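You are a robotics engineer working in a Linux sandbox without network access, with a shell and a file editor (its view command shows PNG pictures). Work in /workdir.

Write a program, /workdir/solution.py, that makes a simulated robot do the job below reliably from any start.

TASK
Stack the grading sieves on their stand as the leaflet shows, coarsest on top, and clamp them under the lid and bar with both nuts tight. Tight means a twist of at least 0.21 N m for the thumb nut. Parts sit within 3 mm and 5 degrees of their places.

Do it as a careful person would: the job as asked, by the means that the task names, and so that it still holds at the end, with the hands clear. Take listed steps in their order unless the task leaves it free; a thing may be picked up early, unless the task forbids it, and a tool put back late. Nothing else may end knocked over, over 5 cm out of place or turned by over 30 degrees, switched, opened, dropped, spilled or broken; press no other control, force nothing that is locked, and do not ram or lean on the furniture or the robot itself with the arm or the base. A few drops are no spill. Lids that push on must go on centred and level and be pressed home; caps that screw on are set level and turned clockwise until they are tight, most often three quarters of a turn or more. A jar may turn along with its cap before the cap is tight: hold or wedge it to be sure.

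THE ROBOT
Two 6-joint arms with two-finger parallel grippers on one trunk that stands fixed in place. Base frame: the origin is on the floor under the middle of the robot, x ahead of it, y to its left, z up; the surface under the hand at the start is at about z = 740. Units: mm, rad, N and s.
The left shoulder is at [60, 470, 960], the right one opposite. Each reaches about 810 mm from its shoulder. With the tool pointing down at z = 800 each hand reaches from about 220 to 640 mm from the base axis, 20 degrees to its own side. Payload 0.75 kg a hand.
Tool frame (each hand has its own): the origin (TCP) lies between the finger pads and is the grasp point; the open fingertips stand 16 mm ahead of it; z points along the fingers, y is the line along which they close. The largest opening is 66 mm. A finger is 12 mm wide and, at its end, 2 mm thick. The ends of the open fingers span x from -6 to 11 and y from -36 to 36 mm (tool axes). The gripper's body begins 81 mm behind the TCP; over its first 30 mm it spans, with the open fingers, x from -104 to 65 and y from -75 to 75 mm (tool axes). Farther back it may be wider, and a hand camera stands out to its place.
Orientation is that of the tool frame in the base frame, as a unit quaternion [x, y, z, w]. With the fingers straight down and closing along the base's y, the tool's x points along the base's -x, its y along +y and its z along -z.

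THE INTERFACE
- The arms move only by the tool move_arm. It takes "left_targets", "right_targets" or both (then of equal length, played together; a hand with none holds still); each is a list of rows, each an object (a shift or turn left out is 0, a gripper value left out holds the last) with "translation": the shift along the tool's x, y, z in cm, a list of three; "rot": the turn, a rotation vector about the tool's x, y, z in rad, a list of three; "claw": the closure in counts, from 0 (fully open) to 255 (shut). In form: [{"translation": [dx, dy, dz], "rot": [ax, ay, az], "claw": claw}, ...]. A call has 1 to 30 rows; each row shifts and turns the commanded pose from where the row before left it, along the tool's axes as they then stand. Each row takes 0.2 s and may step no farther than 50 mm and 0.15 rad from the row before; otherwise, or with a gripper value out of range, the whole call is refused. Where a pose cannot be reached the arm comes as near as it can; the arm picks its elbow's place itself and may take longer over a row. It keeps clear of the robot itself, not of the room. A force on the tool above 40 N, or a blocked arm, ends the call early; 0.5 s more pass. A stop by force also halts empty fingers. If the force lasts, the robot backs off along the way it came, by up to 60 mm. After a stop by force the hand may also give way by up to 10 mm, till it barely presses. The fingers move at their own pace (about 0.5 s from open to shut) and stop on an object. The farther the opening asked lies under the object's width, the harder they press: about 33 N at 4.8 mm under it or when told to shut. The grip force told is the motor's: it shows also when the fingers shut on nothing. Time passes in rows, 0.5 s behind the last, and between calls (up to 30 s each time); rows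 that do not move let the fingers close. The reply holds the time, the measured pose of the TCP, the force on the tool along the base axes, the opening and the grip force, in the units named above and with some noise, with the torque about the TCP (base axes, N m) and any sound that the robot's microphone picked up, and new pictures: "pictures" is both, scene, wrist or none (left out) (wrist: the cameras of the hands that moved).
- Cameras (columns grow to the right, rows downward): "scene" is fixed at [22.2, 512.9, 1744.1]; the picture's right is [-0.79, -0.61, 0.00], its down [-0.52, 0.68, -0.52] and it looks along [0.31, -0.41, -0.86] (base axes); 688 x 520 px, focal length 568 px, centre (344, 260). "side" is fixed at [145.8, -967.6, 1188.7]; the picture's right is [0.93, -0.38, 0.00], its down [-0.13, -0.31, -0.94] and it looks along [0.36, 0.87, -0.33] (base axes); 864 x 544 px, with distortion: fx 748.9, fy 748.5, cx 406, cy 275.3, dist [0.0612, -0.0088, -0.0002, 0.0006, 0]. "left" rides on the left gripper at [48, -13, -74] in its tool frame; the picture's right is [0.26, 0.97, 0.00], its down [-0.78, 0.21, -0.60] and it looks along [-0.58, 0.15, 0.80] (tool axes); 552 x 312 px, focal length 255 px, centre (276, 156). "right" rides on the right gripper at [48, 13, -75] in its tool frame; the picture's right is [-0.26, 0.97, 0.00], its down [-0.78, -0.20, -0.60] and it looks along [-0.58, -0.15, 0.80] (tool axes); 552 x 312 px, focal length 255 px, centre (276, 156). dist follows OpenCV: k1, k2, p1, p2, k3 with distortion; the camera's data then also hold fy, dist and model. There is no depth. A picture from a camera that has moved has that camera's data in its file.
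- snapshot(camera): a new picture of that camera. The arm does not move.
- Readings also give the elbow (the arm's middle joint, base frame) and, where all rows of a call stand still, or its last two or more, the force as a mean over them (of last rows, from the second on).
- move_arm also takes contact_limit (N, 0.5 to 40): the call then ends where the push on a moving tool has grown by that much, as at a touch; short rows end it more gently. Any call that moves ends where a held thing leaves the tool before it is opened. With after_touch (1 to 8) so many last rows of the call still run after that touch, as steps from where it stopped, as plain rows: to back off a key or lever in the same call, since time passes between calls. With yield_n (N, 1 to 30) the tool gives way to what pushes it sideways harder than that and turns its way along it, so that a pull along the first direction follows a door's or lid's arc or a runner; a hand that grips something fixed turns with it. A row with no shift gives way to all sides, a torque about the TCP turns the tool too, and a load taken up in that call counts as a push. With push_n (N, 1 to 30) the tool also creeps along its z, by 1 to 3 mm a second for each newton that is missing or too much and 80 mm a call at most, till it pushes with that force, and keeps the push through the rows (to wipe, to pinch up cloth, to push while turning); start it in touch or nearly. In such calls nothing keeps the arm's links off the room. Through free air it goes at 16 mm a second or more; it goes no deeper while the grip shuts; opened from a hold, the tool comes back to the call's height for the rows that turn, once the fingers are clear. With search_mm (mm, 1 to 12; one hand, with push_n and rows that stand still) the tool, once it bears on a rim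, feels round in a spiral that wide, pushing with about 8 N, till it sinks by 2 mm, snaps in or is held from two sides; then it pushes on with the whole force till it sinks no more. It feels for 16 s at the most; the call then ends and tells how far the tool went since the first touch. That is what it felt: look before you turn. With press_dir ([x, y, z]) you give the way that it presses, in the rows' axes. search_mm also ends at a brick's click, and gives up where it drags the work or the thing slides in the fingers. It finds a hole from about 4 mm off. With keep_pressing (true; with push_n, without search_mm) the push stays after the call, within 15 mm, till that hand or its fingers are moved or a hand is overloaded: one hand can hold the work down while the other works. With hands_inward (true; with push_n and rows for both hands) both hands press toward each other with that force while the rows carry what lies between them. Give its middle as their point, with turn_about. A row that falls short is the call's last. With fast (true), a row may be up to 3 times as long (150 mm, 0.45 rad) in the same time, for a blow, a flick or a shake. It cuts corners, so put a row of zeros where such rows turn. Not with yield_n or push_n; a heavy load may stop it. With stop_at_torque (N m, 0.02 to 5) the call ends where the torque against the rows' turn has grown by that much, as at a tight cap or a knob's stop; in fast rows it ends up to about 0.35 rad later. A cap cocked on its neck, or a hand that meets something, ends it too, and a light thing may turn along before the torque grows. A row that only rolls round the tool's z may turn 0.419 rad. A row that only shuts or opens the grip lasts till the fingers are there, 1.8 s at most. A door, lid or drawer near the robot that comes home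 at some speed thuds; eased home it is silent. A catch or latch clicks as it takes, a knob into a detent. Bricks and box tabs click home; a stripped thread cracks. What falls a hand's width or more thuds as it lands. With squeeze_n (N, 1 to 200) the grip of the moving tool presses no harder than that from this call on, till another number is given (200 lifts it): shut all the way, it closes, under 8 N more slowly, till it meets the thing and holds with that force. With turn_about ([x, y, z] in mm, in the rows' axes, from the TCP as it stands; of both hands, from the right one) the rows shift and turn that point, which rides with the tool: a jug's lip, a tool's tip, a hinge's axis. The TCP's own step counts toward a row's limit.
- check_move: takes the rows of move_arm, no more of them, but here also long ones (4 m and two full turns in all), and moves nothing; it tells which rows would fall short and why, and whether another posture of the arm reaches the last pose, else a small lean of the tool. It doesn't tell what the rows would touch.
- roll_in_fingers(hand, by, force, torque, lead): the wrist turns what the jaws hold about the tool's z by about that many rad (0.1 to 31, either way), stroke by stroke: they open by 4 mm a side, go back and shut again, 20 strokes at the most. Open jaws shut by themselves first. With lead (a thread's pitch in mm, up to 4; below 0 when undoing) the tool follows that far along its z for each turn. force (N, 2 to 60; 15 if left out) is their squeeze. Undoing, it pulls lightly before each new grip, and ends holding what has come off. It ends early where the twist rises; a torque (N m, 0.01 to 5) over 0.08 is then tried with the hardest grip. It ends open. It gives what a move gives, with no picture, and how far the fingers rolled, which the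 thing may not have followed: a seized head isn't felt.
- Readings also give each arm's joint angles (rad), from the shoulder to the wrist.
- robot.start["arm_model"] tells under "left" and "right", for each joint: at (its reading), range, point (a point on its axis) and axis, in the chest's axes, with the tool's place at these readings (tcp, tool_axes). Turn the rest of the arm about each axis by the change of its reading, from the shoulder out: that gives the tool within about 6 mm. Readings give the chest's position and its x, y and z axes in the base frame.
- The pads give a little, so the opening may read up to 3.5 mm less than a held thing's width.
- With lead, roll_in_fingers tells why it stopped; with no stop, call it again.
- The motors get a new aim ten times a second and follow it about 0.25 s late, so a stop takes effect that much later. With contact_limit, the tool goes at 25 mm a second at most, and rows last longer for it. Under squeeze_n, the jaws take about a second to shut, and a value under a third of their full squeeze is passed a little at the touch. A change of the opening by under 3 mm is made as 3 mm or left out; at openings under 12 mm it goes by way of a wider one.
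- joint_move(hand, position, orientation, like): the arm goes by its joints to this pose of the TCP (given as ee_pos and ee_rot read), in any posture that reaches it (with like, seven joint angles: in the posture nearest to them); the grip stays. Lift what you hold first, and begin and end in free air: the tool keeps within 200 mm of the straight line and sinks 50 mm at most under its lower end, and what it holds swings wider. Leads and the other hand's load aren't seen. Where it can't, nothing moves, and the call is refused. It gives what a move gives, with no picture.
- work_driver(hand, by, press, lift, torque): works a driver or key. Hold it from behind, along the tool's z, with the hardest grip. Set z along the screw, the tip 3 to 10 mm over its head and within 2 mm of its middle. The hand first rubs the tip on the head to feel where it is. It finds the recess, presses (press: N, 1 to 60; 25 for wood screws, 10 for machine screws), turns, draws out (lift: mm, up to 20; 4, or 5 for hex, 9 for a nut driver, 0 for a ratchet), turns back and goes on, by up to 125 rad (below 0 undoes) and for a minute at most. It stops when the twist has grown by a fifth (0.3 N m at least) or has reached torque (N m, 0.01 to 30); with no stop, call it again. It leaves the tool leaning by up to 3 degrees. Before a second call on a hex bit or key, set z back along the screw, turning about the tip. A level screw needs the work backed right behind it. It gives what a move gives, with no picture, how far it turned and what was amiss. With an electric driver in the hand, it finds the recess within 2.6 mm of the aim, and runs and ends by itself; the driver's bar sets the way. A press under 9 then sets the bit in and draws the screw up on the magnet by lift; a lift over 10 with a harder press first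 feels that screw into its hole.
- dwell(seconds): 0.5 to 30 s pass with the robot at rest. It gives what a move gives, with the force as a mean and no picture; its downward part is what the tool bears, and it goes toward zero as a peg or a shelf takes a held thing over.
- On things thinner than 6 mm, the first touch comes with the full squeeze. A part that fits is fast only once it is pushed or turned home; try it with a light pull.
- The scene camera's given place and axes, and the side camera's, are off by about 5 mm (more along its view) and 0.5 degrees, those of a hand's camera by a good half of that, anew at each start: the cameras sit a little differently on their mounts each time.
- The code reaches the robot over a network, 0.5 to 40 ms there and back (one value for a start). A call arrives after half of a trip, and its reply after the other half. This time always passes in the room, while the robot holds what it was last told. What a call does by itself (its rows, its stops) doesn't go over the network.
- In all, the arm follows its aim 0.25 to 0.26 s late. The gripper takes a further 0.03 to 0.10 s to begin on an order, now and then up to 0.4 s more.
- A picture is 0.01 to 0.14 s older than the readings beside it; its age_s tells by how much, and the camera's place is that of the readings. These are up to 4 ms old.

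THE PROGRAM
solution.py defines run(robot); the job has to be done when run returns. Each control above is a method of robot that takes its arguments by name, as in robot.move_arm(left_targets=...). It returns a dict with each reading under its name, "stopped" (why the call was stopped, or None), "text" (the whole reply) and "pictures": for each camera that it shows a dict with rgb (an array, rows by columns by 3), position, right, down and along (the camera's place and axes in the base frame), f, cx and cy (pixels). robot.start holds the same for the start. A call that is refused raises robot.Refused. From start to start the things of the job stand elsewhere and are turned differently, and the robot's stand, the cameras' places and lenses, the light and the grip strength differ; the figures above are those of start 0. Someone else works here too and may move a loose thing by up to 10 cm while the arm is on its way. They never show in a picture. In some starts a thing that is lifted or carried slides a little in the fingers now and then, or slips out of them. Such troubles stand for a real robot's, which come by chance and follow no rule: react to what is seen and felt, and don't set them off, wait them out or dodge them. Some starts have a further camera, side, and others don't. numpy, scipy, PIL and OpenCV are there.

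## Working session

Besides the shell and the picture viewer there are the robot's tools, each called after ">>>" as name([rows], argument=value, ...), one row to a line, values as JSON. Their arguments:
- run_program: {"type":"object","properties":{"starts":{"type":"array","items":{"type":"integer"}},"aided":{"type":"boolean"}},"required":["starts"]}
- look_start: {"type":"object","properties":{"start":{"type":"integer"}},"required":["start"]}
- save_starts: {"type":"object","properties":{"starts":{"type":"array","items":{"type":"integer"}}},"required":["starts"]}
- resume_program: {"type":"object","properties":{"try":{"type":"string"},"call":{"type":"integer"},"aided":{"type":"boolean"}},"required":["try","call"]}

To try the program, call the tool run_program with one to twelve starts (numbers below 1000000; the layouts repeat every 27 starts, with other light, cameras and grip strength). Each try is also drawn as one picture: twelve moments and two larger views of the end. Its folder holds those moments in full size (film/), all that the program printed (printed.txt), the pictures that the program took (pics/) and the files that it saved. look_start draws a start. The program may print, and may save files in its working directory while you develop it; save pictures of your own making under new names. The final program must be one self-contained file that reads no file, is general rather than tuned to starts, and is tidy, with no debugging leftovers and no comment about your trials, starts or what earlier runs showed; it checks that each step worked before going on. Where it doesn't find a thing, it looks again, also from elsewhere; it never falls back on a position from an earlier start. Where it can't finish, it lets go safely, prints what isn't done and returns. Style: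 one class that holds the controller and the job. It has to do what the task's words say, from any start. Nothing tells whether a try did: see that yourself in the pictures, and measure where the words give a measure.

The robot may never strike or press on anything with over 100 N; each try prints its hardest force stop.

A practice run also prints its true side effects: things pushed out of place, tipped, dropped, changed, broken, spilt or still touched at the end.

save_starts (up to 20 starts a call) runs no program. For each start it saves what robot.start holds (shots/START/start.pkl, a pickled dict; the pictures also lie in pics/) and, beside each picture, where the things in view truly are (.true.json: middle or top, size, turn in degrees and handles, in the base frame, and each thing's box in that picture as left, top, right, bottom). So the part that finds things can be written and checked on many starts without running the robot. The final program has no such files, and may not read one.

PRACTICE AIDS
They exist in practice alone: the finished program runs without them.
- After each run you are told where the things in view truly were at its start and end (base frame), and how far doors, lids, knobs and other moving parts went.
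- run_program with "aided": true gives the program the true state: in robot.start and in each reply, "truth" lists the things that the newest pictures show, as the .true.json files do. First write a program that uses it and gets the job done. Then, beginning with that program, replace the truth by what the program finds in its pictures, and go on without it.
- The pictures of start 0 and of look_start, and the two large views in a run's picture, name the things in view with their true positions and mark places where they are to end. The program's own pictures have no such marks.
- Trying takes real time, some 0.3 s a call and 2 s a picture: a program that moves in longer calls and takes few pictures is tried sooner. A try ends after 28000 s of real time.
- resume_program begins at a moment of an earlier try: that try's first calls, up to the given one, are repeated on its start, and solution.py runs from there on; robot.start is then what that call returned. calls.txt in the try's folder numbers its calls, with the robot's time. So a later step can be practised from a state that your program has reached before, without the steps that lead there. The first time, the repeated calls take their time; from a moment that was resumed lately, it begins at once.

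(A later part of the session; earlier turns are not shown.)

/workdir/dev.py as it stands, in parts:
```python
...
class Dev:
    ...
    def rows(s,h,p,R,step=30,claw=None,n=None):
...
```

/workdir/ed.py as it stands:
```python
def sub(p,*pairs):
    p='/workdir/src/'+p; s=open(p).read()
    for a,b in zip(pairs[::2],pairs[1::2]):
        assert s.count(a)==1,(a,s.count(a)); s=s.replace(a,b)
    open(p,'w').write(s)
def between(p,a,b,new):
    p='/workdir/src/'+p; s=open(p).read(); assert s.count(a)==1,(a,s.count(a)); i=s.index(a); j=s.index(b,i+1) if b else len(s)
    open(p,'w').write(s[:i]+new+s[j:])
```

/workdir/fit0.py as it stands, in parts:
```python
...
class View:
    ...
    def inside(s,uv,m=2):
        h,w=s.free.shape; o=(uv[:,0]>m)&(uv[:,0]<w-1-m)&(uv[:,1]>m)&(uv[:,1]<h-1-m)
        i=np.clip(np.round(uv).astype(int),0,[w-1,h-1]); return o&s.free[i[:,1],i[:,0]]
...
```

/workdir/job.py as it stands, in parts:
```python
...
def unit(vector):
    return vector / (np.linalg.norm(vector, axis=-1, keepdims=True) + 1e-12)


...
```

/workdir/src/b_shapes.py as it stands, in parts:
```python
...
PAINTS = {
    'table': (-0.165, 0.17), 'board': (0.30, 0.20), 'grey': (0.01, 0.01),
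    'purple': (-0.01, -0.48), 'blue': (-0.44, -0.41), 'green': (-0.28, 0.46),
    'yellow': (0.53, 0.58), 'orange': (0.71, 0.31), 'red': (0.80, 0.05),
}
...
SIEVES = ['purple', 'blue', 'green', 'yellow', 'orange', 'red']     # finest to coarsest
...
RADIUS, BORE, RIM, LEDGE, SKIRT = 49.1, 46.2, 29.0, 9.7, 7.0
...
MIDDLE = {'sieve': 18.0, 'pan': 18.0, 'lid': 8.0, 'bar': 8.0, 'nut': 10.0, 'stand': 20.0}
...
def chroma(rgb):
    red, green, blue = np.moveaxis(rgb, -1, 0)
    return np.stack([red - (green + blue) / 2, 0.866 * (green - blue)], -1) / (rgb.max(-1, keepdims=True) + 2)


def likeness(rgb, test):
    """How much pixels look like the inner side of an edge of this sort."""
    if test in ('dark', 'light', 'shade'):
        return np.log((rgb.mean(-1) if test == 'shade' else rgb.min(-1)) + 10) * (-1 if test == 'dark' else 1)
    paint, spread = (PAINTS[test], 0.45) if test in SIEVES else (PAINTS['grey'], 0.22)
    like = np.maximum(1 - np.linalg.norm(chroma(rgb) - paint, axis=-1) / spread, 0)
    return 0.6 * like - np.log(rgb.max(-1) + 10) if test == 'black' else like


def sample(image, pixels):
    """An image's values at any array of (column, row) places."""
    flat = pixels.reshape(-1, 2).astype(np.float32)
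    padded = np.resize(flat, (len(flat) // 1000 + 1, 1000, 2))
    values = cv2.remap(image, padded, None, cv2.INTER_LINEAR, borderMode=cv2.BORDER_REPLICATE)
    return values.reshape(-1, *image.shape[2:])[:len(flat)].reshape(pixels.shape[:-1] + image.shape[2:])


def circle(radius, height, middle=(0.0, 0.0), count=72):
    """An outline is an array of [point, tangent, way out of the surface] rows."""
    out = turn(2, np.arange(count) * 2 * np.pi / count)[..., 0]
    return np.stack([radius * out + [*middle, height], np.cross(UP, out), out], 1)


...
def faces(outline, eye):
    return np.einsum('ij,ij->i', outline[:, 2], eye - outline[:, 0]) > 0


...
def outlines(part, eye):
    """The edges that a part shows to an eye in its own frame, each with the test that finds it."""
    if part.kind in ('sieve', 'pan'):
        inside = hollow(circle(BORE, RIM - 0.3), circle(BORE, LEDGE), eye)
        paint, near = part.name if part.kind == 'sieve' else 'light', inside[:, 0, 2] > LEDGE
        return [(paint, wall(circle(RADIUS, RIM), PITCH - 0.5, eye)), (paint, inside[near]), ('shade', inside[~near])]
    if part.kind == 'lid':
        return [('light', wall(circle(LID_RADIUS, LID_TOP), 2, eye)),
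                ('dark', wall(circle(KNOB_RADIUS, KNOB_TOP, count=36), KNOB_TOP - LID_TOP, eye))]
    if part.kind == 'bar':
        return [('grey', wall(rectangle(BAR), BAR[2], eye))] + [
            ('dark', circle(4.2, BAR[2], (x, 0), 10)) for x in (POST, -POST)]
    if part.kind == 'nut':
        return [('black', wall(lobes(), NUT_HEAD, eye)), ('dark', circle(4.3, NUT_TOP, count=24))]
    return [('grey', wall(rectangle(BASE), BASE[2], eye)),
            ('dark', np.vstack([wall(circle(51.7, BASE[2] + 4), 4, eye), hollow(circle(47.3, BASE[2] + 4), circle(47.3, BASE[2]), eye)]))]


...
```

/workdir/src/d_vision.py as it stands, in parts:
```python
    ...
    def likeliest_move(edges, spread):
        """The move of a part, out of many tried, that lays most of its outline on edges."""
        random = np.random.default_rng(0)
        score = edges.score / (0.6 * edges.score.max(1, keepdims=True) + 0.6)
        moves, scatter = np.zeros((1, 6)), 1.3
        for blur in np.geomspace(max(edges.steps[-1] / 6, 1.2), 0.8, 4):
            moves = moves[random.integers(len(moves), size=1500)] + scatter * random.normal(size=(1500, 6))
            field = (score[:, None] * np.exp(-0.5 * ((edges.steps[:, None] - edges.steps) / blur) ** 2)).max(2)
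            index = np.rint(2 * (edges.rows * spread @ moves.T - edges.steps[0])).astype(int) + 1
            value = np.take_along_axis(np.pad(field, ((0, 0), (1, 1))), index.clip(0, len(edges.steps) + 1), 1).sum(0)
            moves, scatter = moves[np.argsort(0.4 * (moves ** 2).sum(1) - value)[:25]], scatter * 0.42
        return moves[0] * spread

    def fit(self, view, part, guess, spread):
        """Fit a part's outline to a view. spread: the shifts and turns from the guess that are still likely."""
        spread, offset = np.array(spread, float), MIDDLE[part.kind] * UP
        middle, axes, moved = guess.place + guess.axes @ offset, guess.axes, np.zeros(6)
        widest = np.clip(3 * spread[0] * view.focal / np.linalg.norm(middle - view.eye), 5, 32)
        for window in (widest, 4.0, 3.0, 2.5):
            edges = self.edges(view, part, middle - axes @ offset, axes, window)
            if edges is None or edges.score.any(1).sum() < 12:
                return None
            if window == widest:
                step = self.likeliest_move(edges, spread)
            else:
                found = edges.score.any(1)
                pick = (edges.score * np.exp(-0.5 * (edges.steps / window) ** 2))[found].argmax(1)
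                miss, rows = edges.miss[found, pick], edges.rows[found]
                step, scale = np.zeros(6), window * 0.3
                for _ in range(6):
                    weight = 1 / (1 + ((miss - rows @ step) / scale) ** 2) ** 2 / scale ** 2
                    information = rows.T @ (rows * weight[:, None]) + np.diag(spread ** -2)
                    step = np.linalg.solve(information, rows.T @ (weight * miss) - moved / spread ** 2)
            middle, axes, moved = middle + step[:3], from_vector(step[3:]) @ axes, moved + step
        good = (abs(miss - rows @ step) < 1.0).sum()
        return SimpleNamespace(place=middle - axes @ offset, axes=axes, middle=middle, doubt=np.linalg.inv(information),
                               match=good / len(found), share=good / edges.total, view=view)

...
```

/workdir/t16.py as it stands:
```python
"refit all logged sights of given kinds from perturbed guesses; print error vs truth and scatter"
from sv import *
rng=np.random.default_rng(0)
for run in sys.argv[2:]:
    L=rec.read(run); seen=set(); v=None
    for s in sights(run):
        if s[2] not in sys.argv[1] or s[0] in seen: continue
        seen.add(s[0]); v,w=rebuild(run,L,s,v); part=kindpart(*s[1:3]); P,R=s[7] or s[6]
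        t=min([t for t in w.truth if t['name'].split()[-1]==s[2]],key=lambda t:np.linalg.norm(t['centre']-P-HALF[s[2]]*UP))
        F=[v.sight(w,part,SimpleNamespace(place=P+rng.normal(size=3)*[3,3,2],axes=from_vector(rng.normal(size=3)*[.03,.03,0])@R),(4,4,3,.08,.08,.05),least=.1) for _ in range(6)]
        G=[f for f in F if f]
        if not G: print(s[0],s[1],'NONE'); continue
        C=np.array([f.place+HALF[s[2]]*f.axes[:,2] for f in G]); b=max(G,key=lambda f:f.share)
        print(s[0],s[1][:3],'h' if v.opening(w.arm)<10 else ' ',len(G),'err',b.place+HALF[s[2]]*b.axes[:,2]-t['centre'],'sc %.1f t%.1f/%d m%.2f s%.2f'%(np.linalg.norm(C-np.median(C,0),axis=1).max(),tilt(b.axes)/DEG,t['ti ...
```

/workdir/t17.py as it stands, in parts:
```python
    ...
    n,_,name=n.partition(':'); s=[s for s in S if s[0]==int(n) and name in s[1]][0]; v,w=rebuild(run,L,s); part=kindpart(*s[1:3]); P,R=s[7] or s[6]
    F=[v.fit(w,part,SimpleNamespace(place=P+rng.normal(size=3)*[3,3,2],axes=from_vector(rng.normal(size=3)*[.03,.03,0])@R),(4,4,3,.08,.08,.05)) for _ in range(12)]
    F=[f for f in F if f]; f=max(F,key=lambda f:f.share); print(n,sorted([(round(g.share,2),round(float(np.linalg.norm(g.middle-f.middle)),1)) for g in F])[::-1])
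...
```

View /workdir/v/a.png

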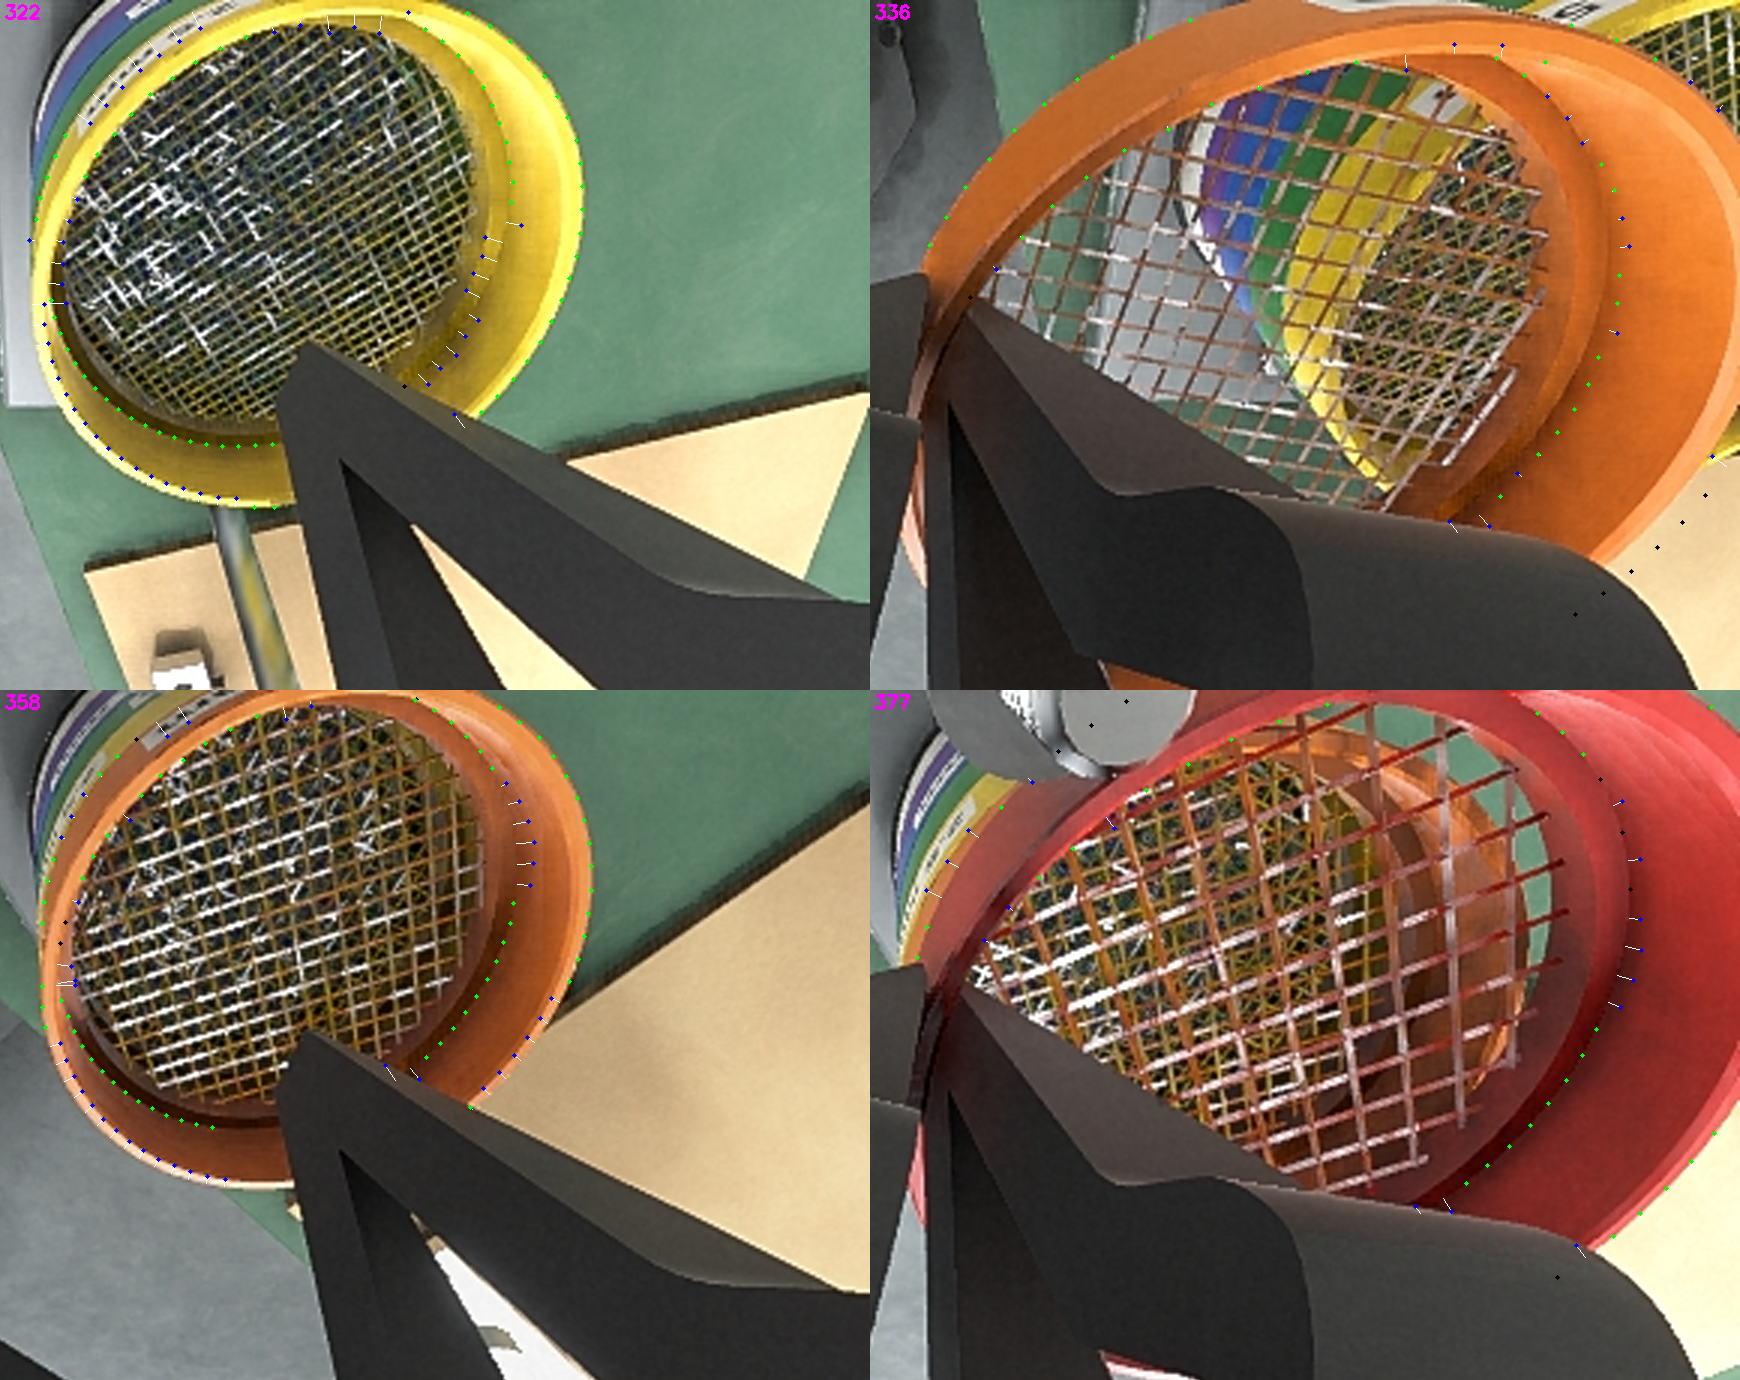

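```bash
cd /workdir && python - <<'EOF'
from ed import *
between('b_shapes.py',"    paint, spread = (PAINTS[test]","def sample(",'''    colour = chroma(rgb)
    if test in SIEVES:
        paint = np.array(PAINTS[test])
        along, off = colour @ unit(paint), colour @ unit(paint[::-1] * [1, -1])
        pale = np.clip((along - 2.5 * abs(off)) / 0.2, 0, 1)
        return 0.6 * pale + 0.5 * np.maximum(1 - np.linalg.norm(colour - paint, axis=-1) / 0.5, 0)
    like = np.maximum(1 - np.linalg.norm(colour - PAINTS['grey'], axis=-1) / 0.22, 0)
    return 0.6 * like - np.log(rgb.max(-1) + 10) if test == 'black' else like


''')
sub('b_shapes.py',"('shade', inside[~near])]","('shade', inside[~near]),\n                ('shade', chamfer[faces(chamfer, eye)])]",
"        paint, near = part.name","        chamfer = circle(BORE, RIM - 1.3) * [[1], [1], [-1]]\n        paint, near = part.name")
sub('d_vision.py','''edges.rows * spread @ moves.T''','''edges.rows @ spread @ moves.T''',"return moves[0] * spread","return spread @ moves[0]",
'''        spread, offset = np.array(spread, float), MIDDLE[part.kind] * UP
''','''        spread, offset = np.diag(spread) if np.ndim(spread) == 1 else spread, MIDDLE[part.kind] * UP
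        prior = np.linalg.inv(spread @ spread.T)
''',"3 * spread[0] * view.focal","3 * abs(spread[:3]).max() * view.focal",
'''        for window in (widest, 4.0, 3.0, 2.5):''','''        for stage, window in enumerate((widest, widest / 2 + 2, 3.0, 2.5)):''',
'''            if window == widest:
                step = self.likeliest_move(edges, spread)''','''            if stage < 2:
                step = self.likeliest_move(edges, spread / (1 + stage))''',
"+ np.diag(spread ** -2)\n                    step = np.linalg.solve(information, rows.T @ (weight * miss) - moved / spread ** 2)","+ prior\n                    step = np.linalg.solve(information, rows.T @ (weight * miss) - prior @ moved)")
EOF
sed -i 's/(4,4,3,.08,.08,.05),least/np.kron(np.eye(2),w.tool)*(4,1.2,2.5,.02,.07,.03) if h else (4,4,3,.08,.08,.05),least/; s/P+rng.normal(size=3)\*\[3,3,2\],axes=from_vector(rng.normal(size=3)\*\[.03,.03,0\])/P+w.tool@(rng.normal(size=3)*[3,.7 if h else 3,2]),axes=from_vector(w.tool@(rng.normal(size=3)*[.01 if h else .03,.03,0]))/; s/^        F=\[/        h=v.opening(w.arm)<10; P=t["centre"]-HALF[s[2]]*UP+[.5,2,-1] if not s[7] else P; F=[/' t16.py; time python t16.py sieve,pan 016 017 | sed 's/\[ /[/; s/  */ /g' | awk 'NR%2==0 || NR>42' | paste - -;  python t17.py 017 3 262 290 322 336 358 377 >/dev/null
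```

```text
167 pan 6 err [-0.4 2.5 0.8] sc 0.0 t0.5/0 m0.88 s0.59	177 pan h 6 err [1. 2.1 -1.5] sc 0.1 t0.3/0 m0.63 s0.33
182 pan h 6 err [-0.5 2.4 -0.6] sc 0.1 t0.2/0 m0.63 s0.33	188 pan 6 err [0.1 1.4 -0.7] sc 0.0 t3.9/4 m0.81 s0.54
196 pur 6 err [-1.9 -2.4 0.6] sc 0.0 t1.4/0 m0.72 s0.48	203 pur h 6 err [1.1 2.6 -1.3] sc 0.6 t0.4/1 m0.57 s0.19
212 pur h 6 err [0.3 3.6 -1.6] sc 0.2 t0.6/1 m0.55 s0.19	218 pur 6 err [0.5 2.7 -1.3] sc 0.1 t3.4/3 m0.70 s0.40
226 blu 6 err [-0.2 2.2 1.5] sc 0.1 t1.0/0 m0.74 s0.53	234 blu h 6 err [-0.4 1.7 -2.6] sc 0.3 t0.7/1 m0.66 s0.33
244 blu h 6 err [-0.5 1.2 -1.6] sc 0.1 t1.0/1 m0.61 s0.31	250 blu 6 err [0.5 1.8 -0.2] sc 0.0 t1.2/0 m0.74 s0.56
258 gre 6 err [-1.4 2. -0.4] sc 0.0 t0.3/0 m0.73 s0.50	265 gre h 6 err [0.6 2.4 -0.1] sc 0.4 t0.3/1 m0.60 s0.24
273 gre h 6 err [1.3 2.6 -0.4] sc 0.3 t0.5/0 m0.63 s0.26	278 gre 6 err [1.1 2.5 0.5] sc 0.0 t0.3/0 m0.71 s0.47
286 yel 6 err [0.8 1.2 0.9] sc 0.1 t0.9/0 m0.73 s0.38	289 yel 6 err [-0.9 1.4 2.5] sc 0.1 t0.6/0 m0.71 s0.58
300 yel h 6 err [-1.1 2.1 0.3] sc 0.1 t0.6/0 m0.70 s0.37	306 yel h 6 err [0.1 1.4 -1.9] sc 0.0 t0.6/1 m0.67 s0.34
315 yel 6 err [-1.1 2.6 -0.1] sc 0.0 t0.7/0 m0.78 s0.57	322 yel 6 err [0.1 2.6 -0.4] sc 0.0 t0.1/0 m0.67 s0.56
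326 ora 6 err [-1.5 -1.1 0.9] sc 0.2 t0.8/0 m0.75 s0.53	328 ora 6 err [-1.6 -1.5 0.2] sc 0.0 t0.4/0 m0.69 s0.49
334 ora h 6 err [-1.6 -2.2 -0.1] sc 0.2 t0.5/0 m0.63 s0.25	336 ora h 6 err [0.7 2.6 0.1] sc 0.1 t2.2/2 m0.56 s0.22
339 ora h 6 err [-0.1 3.3 0.7] sc 0.7 t2.3/2 m0.55 s0.22	345 ora h 6 err [0.4 3.6 0.4] sc 0.5 t0.4/1 m0.53 s0.21
348 ora 6 err [0.7 2.7 -0.9] sc 0.1 t0.4/0 m0.65 s0.46	353 ora 6 err [2.1 2.5 0.3] sc 0.0 t0.1/0 m0.61 s0.49
358 ora 6 err [2.3 2.2 -0.1] sc 0.0 t0.1/0 m0.64 s0.49	362 red 6 err [-0.6 3.4 -0.4] sc 0.1 t0.3/0 m0.71 s0.52
364 red 6 err [-0.3 2.7 -0.3] sc 0.0 t0.2/0 m0.77 s0.53	372 red h 6 err [0.1 3.1 -1.8] sc 1.0 t1.0/1 m0.64 s0.21
374 red h 6 err [2.7 2.3 -0.5] sc 0.5 t0.6/1 m0.68 s0.22	377 red h 6 err [2.3 3.2 -0.4] sc 0.3 t0.3/1 m0.59 s0.19
380 red h 6 err [1.4 2.3 -0.5] sc 1.8 t4.1/4 m0.55 s0.18	383 red 5 err [2. 2.3 -0.6] sc 7.1 t15.2/15 m0.55 s0.38
390 red 6 err [0.1 2.1 -0.3] sc 0.1 t15.0/15 m0.86 s0.59	
real	0m18.218s
user	0m35.552s
sys	0m0.390s
```

View /workdir/v/a.png

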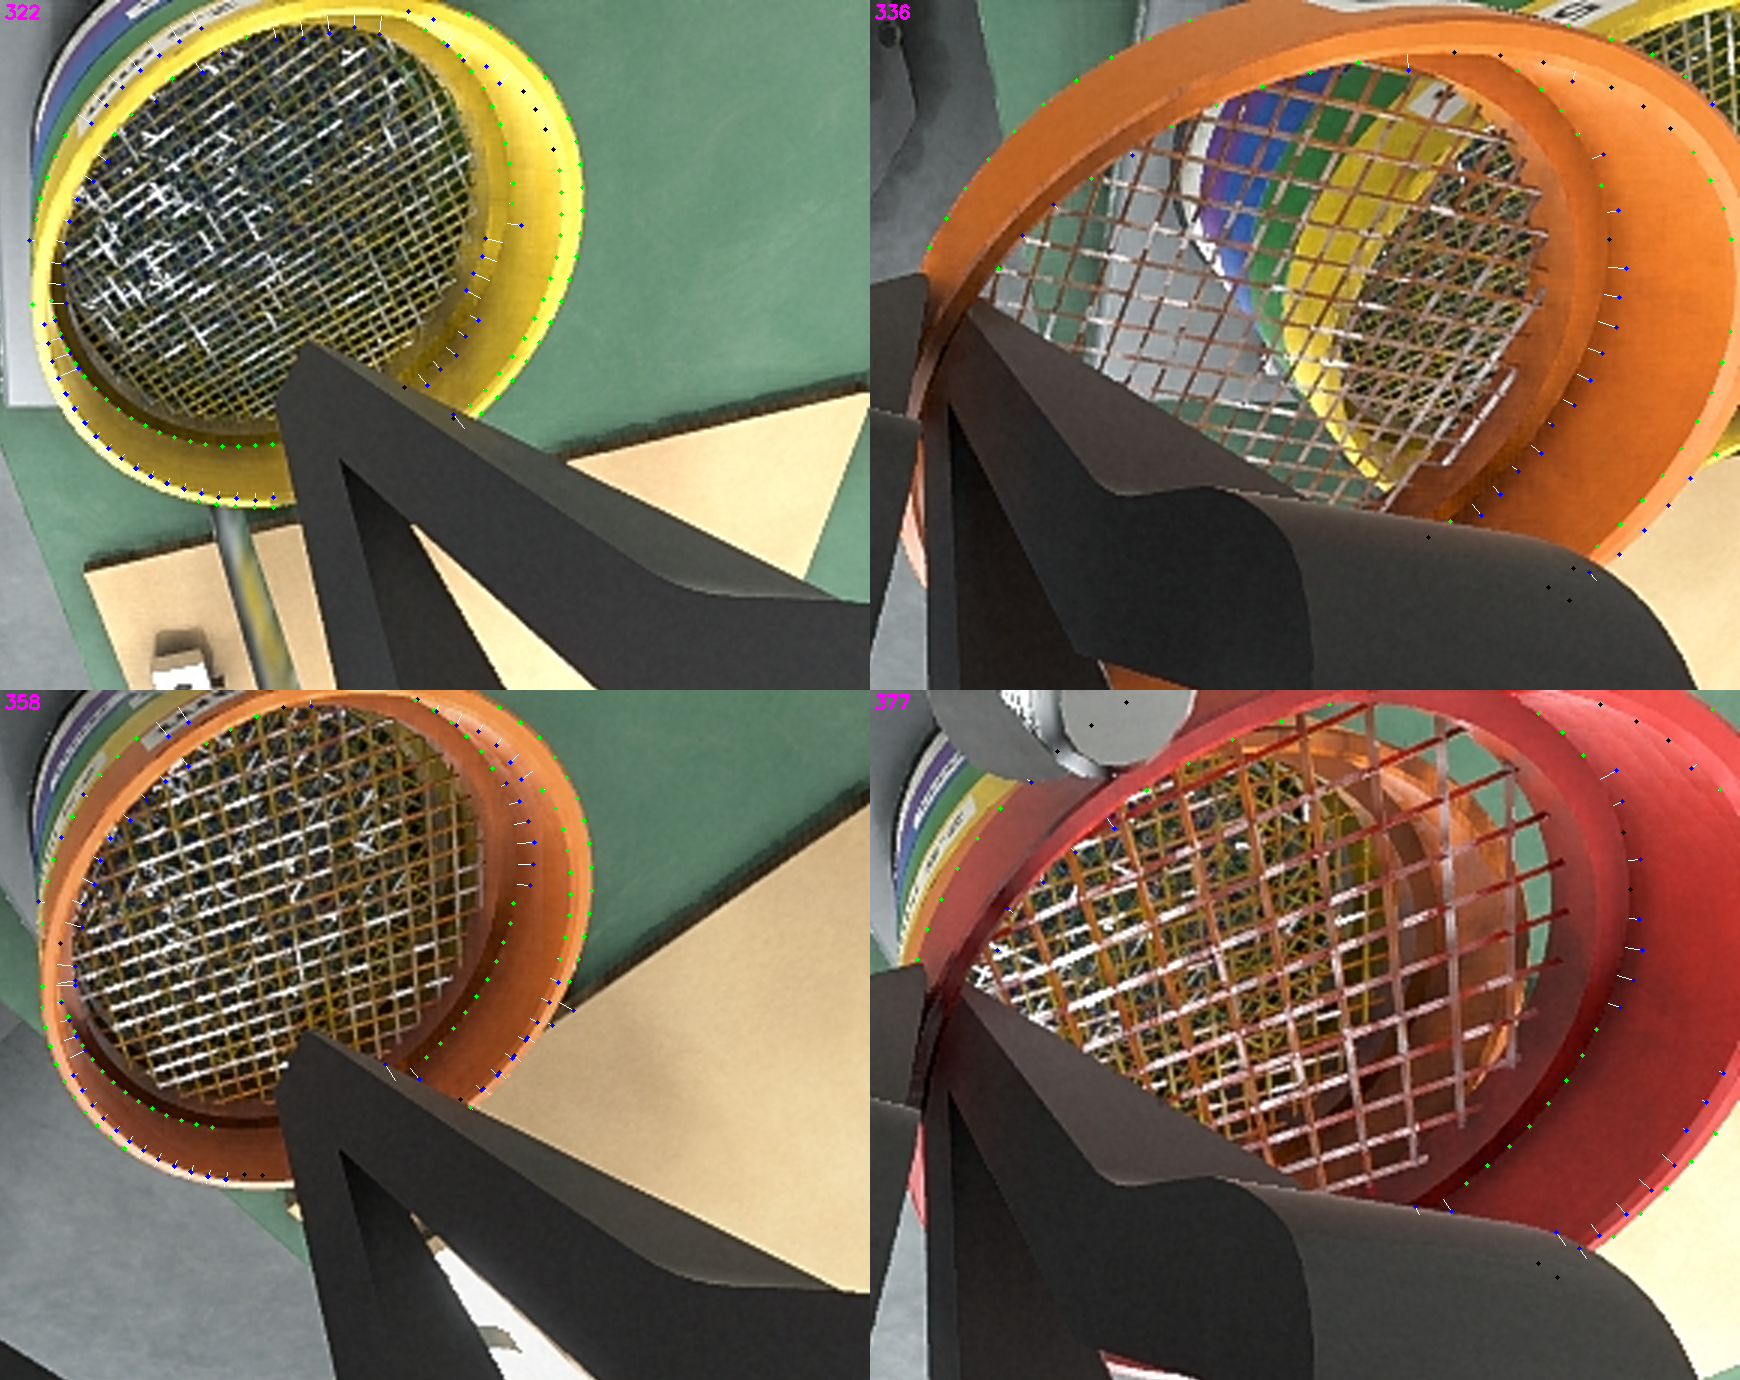

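```bash
cd /workdir; ls; wc -l src/*.py
```

```text
__pycache__
build.py
cal9.pkl
cal9b.pkl
dev.py
ed.py
exp_survey.py
fit0.py
job.py
pics
rec.py
runs
shots
solution.py
src
start0
sv.py
t1.py
t10.py
t11.py
t12.py
t13.py
t14.py
t15.py
t16.py
t17.py
t2.py
t3.py
t4.py
t5.py
t6.py
t7.py
t8.py
t9.py
tools.py
tr.sh
v
vt.py
  126 src/a_kin.py
  239 src/b_shapes.py
  162 src/c_motion.py
  330 src/d_vision.py
  147 src/e_plan.py
  138 src/f_handle.py
   96 src/g_stand.py
   71 src/h_job.py
 1309 total
```

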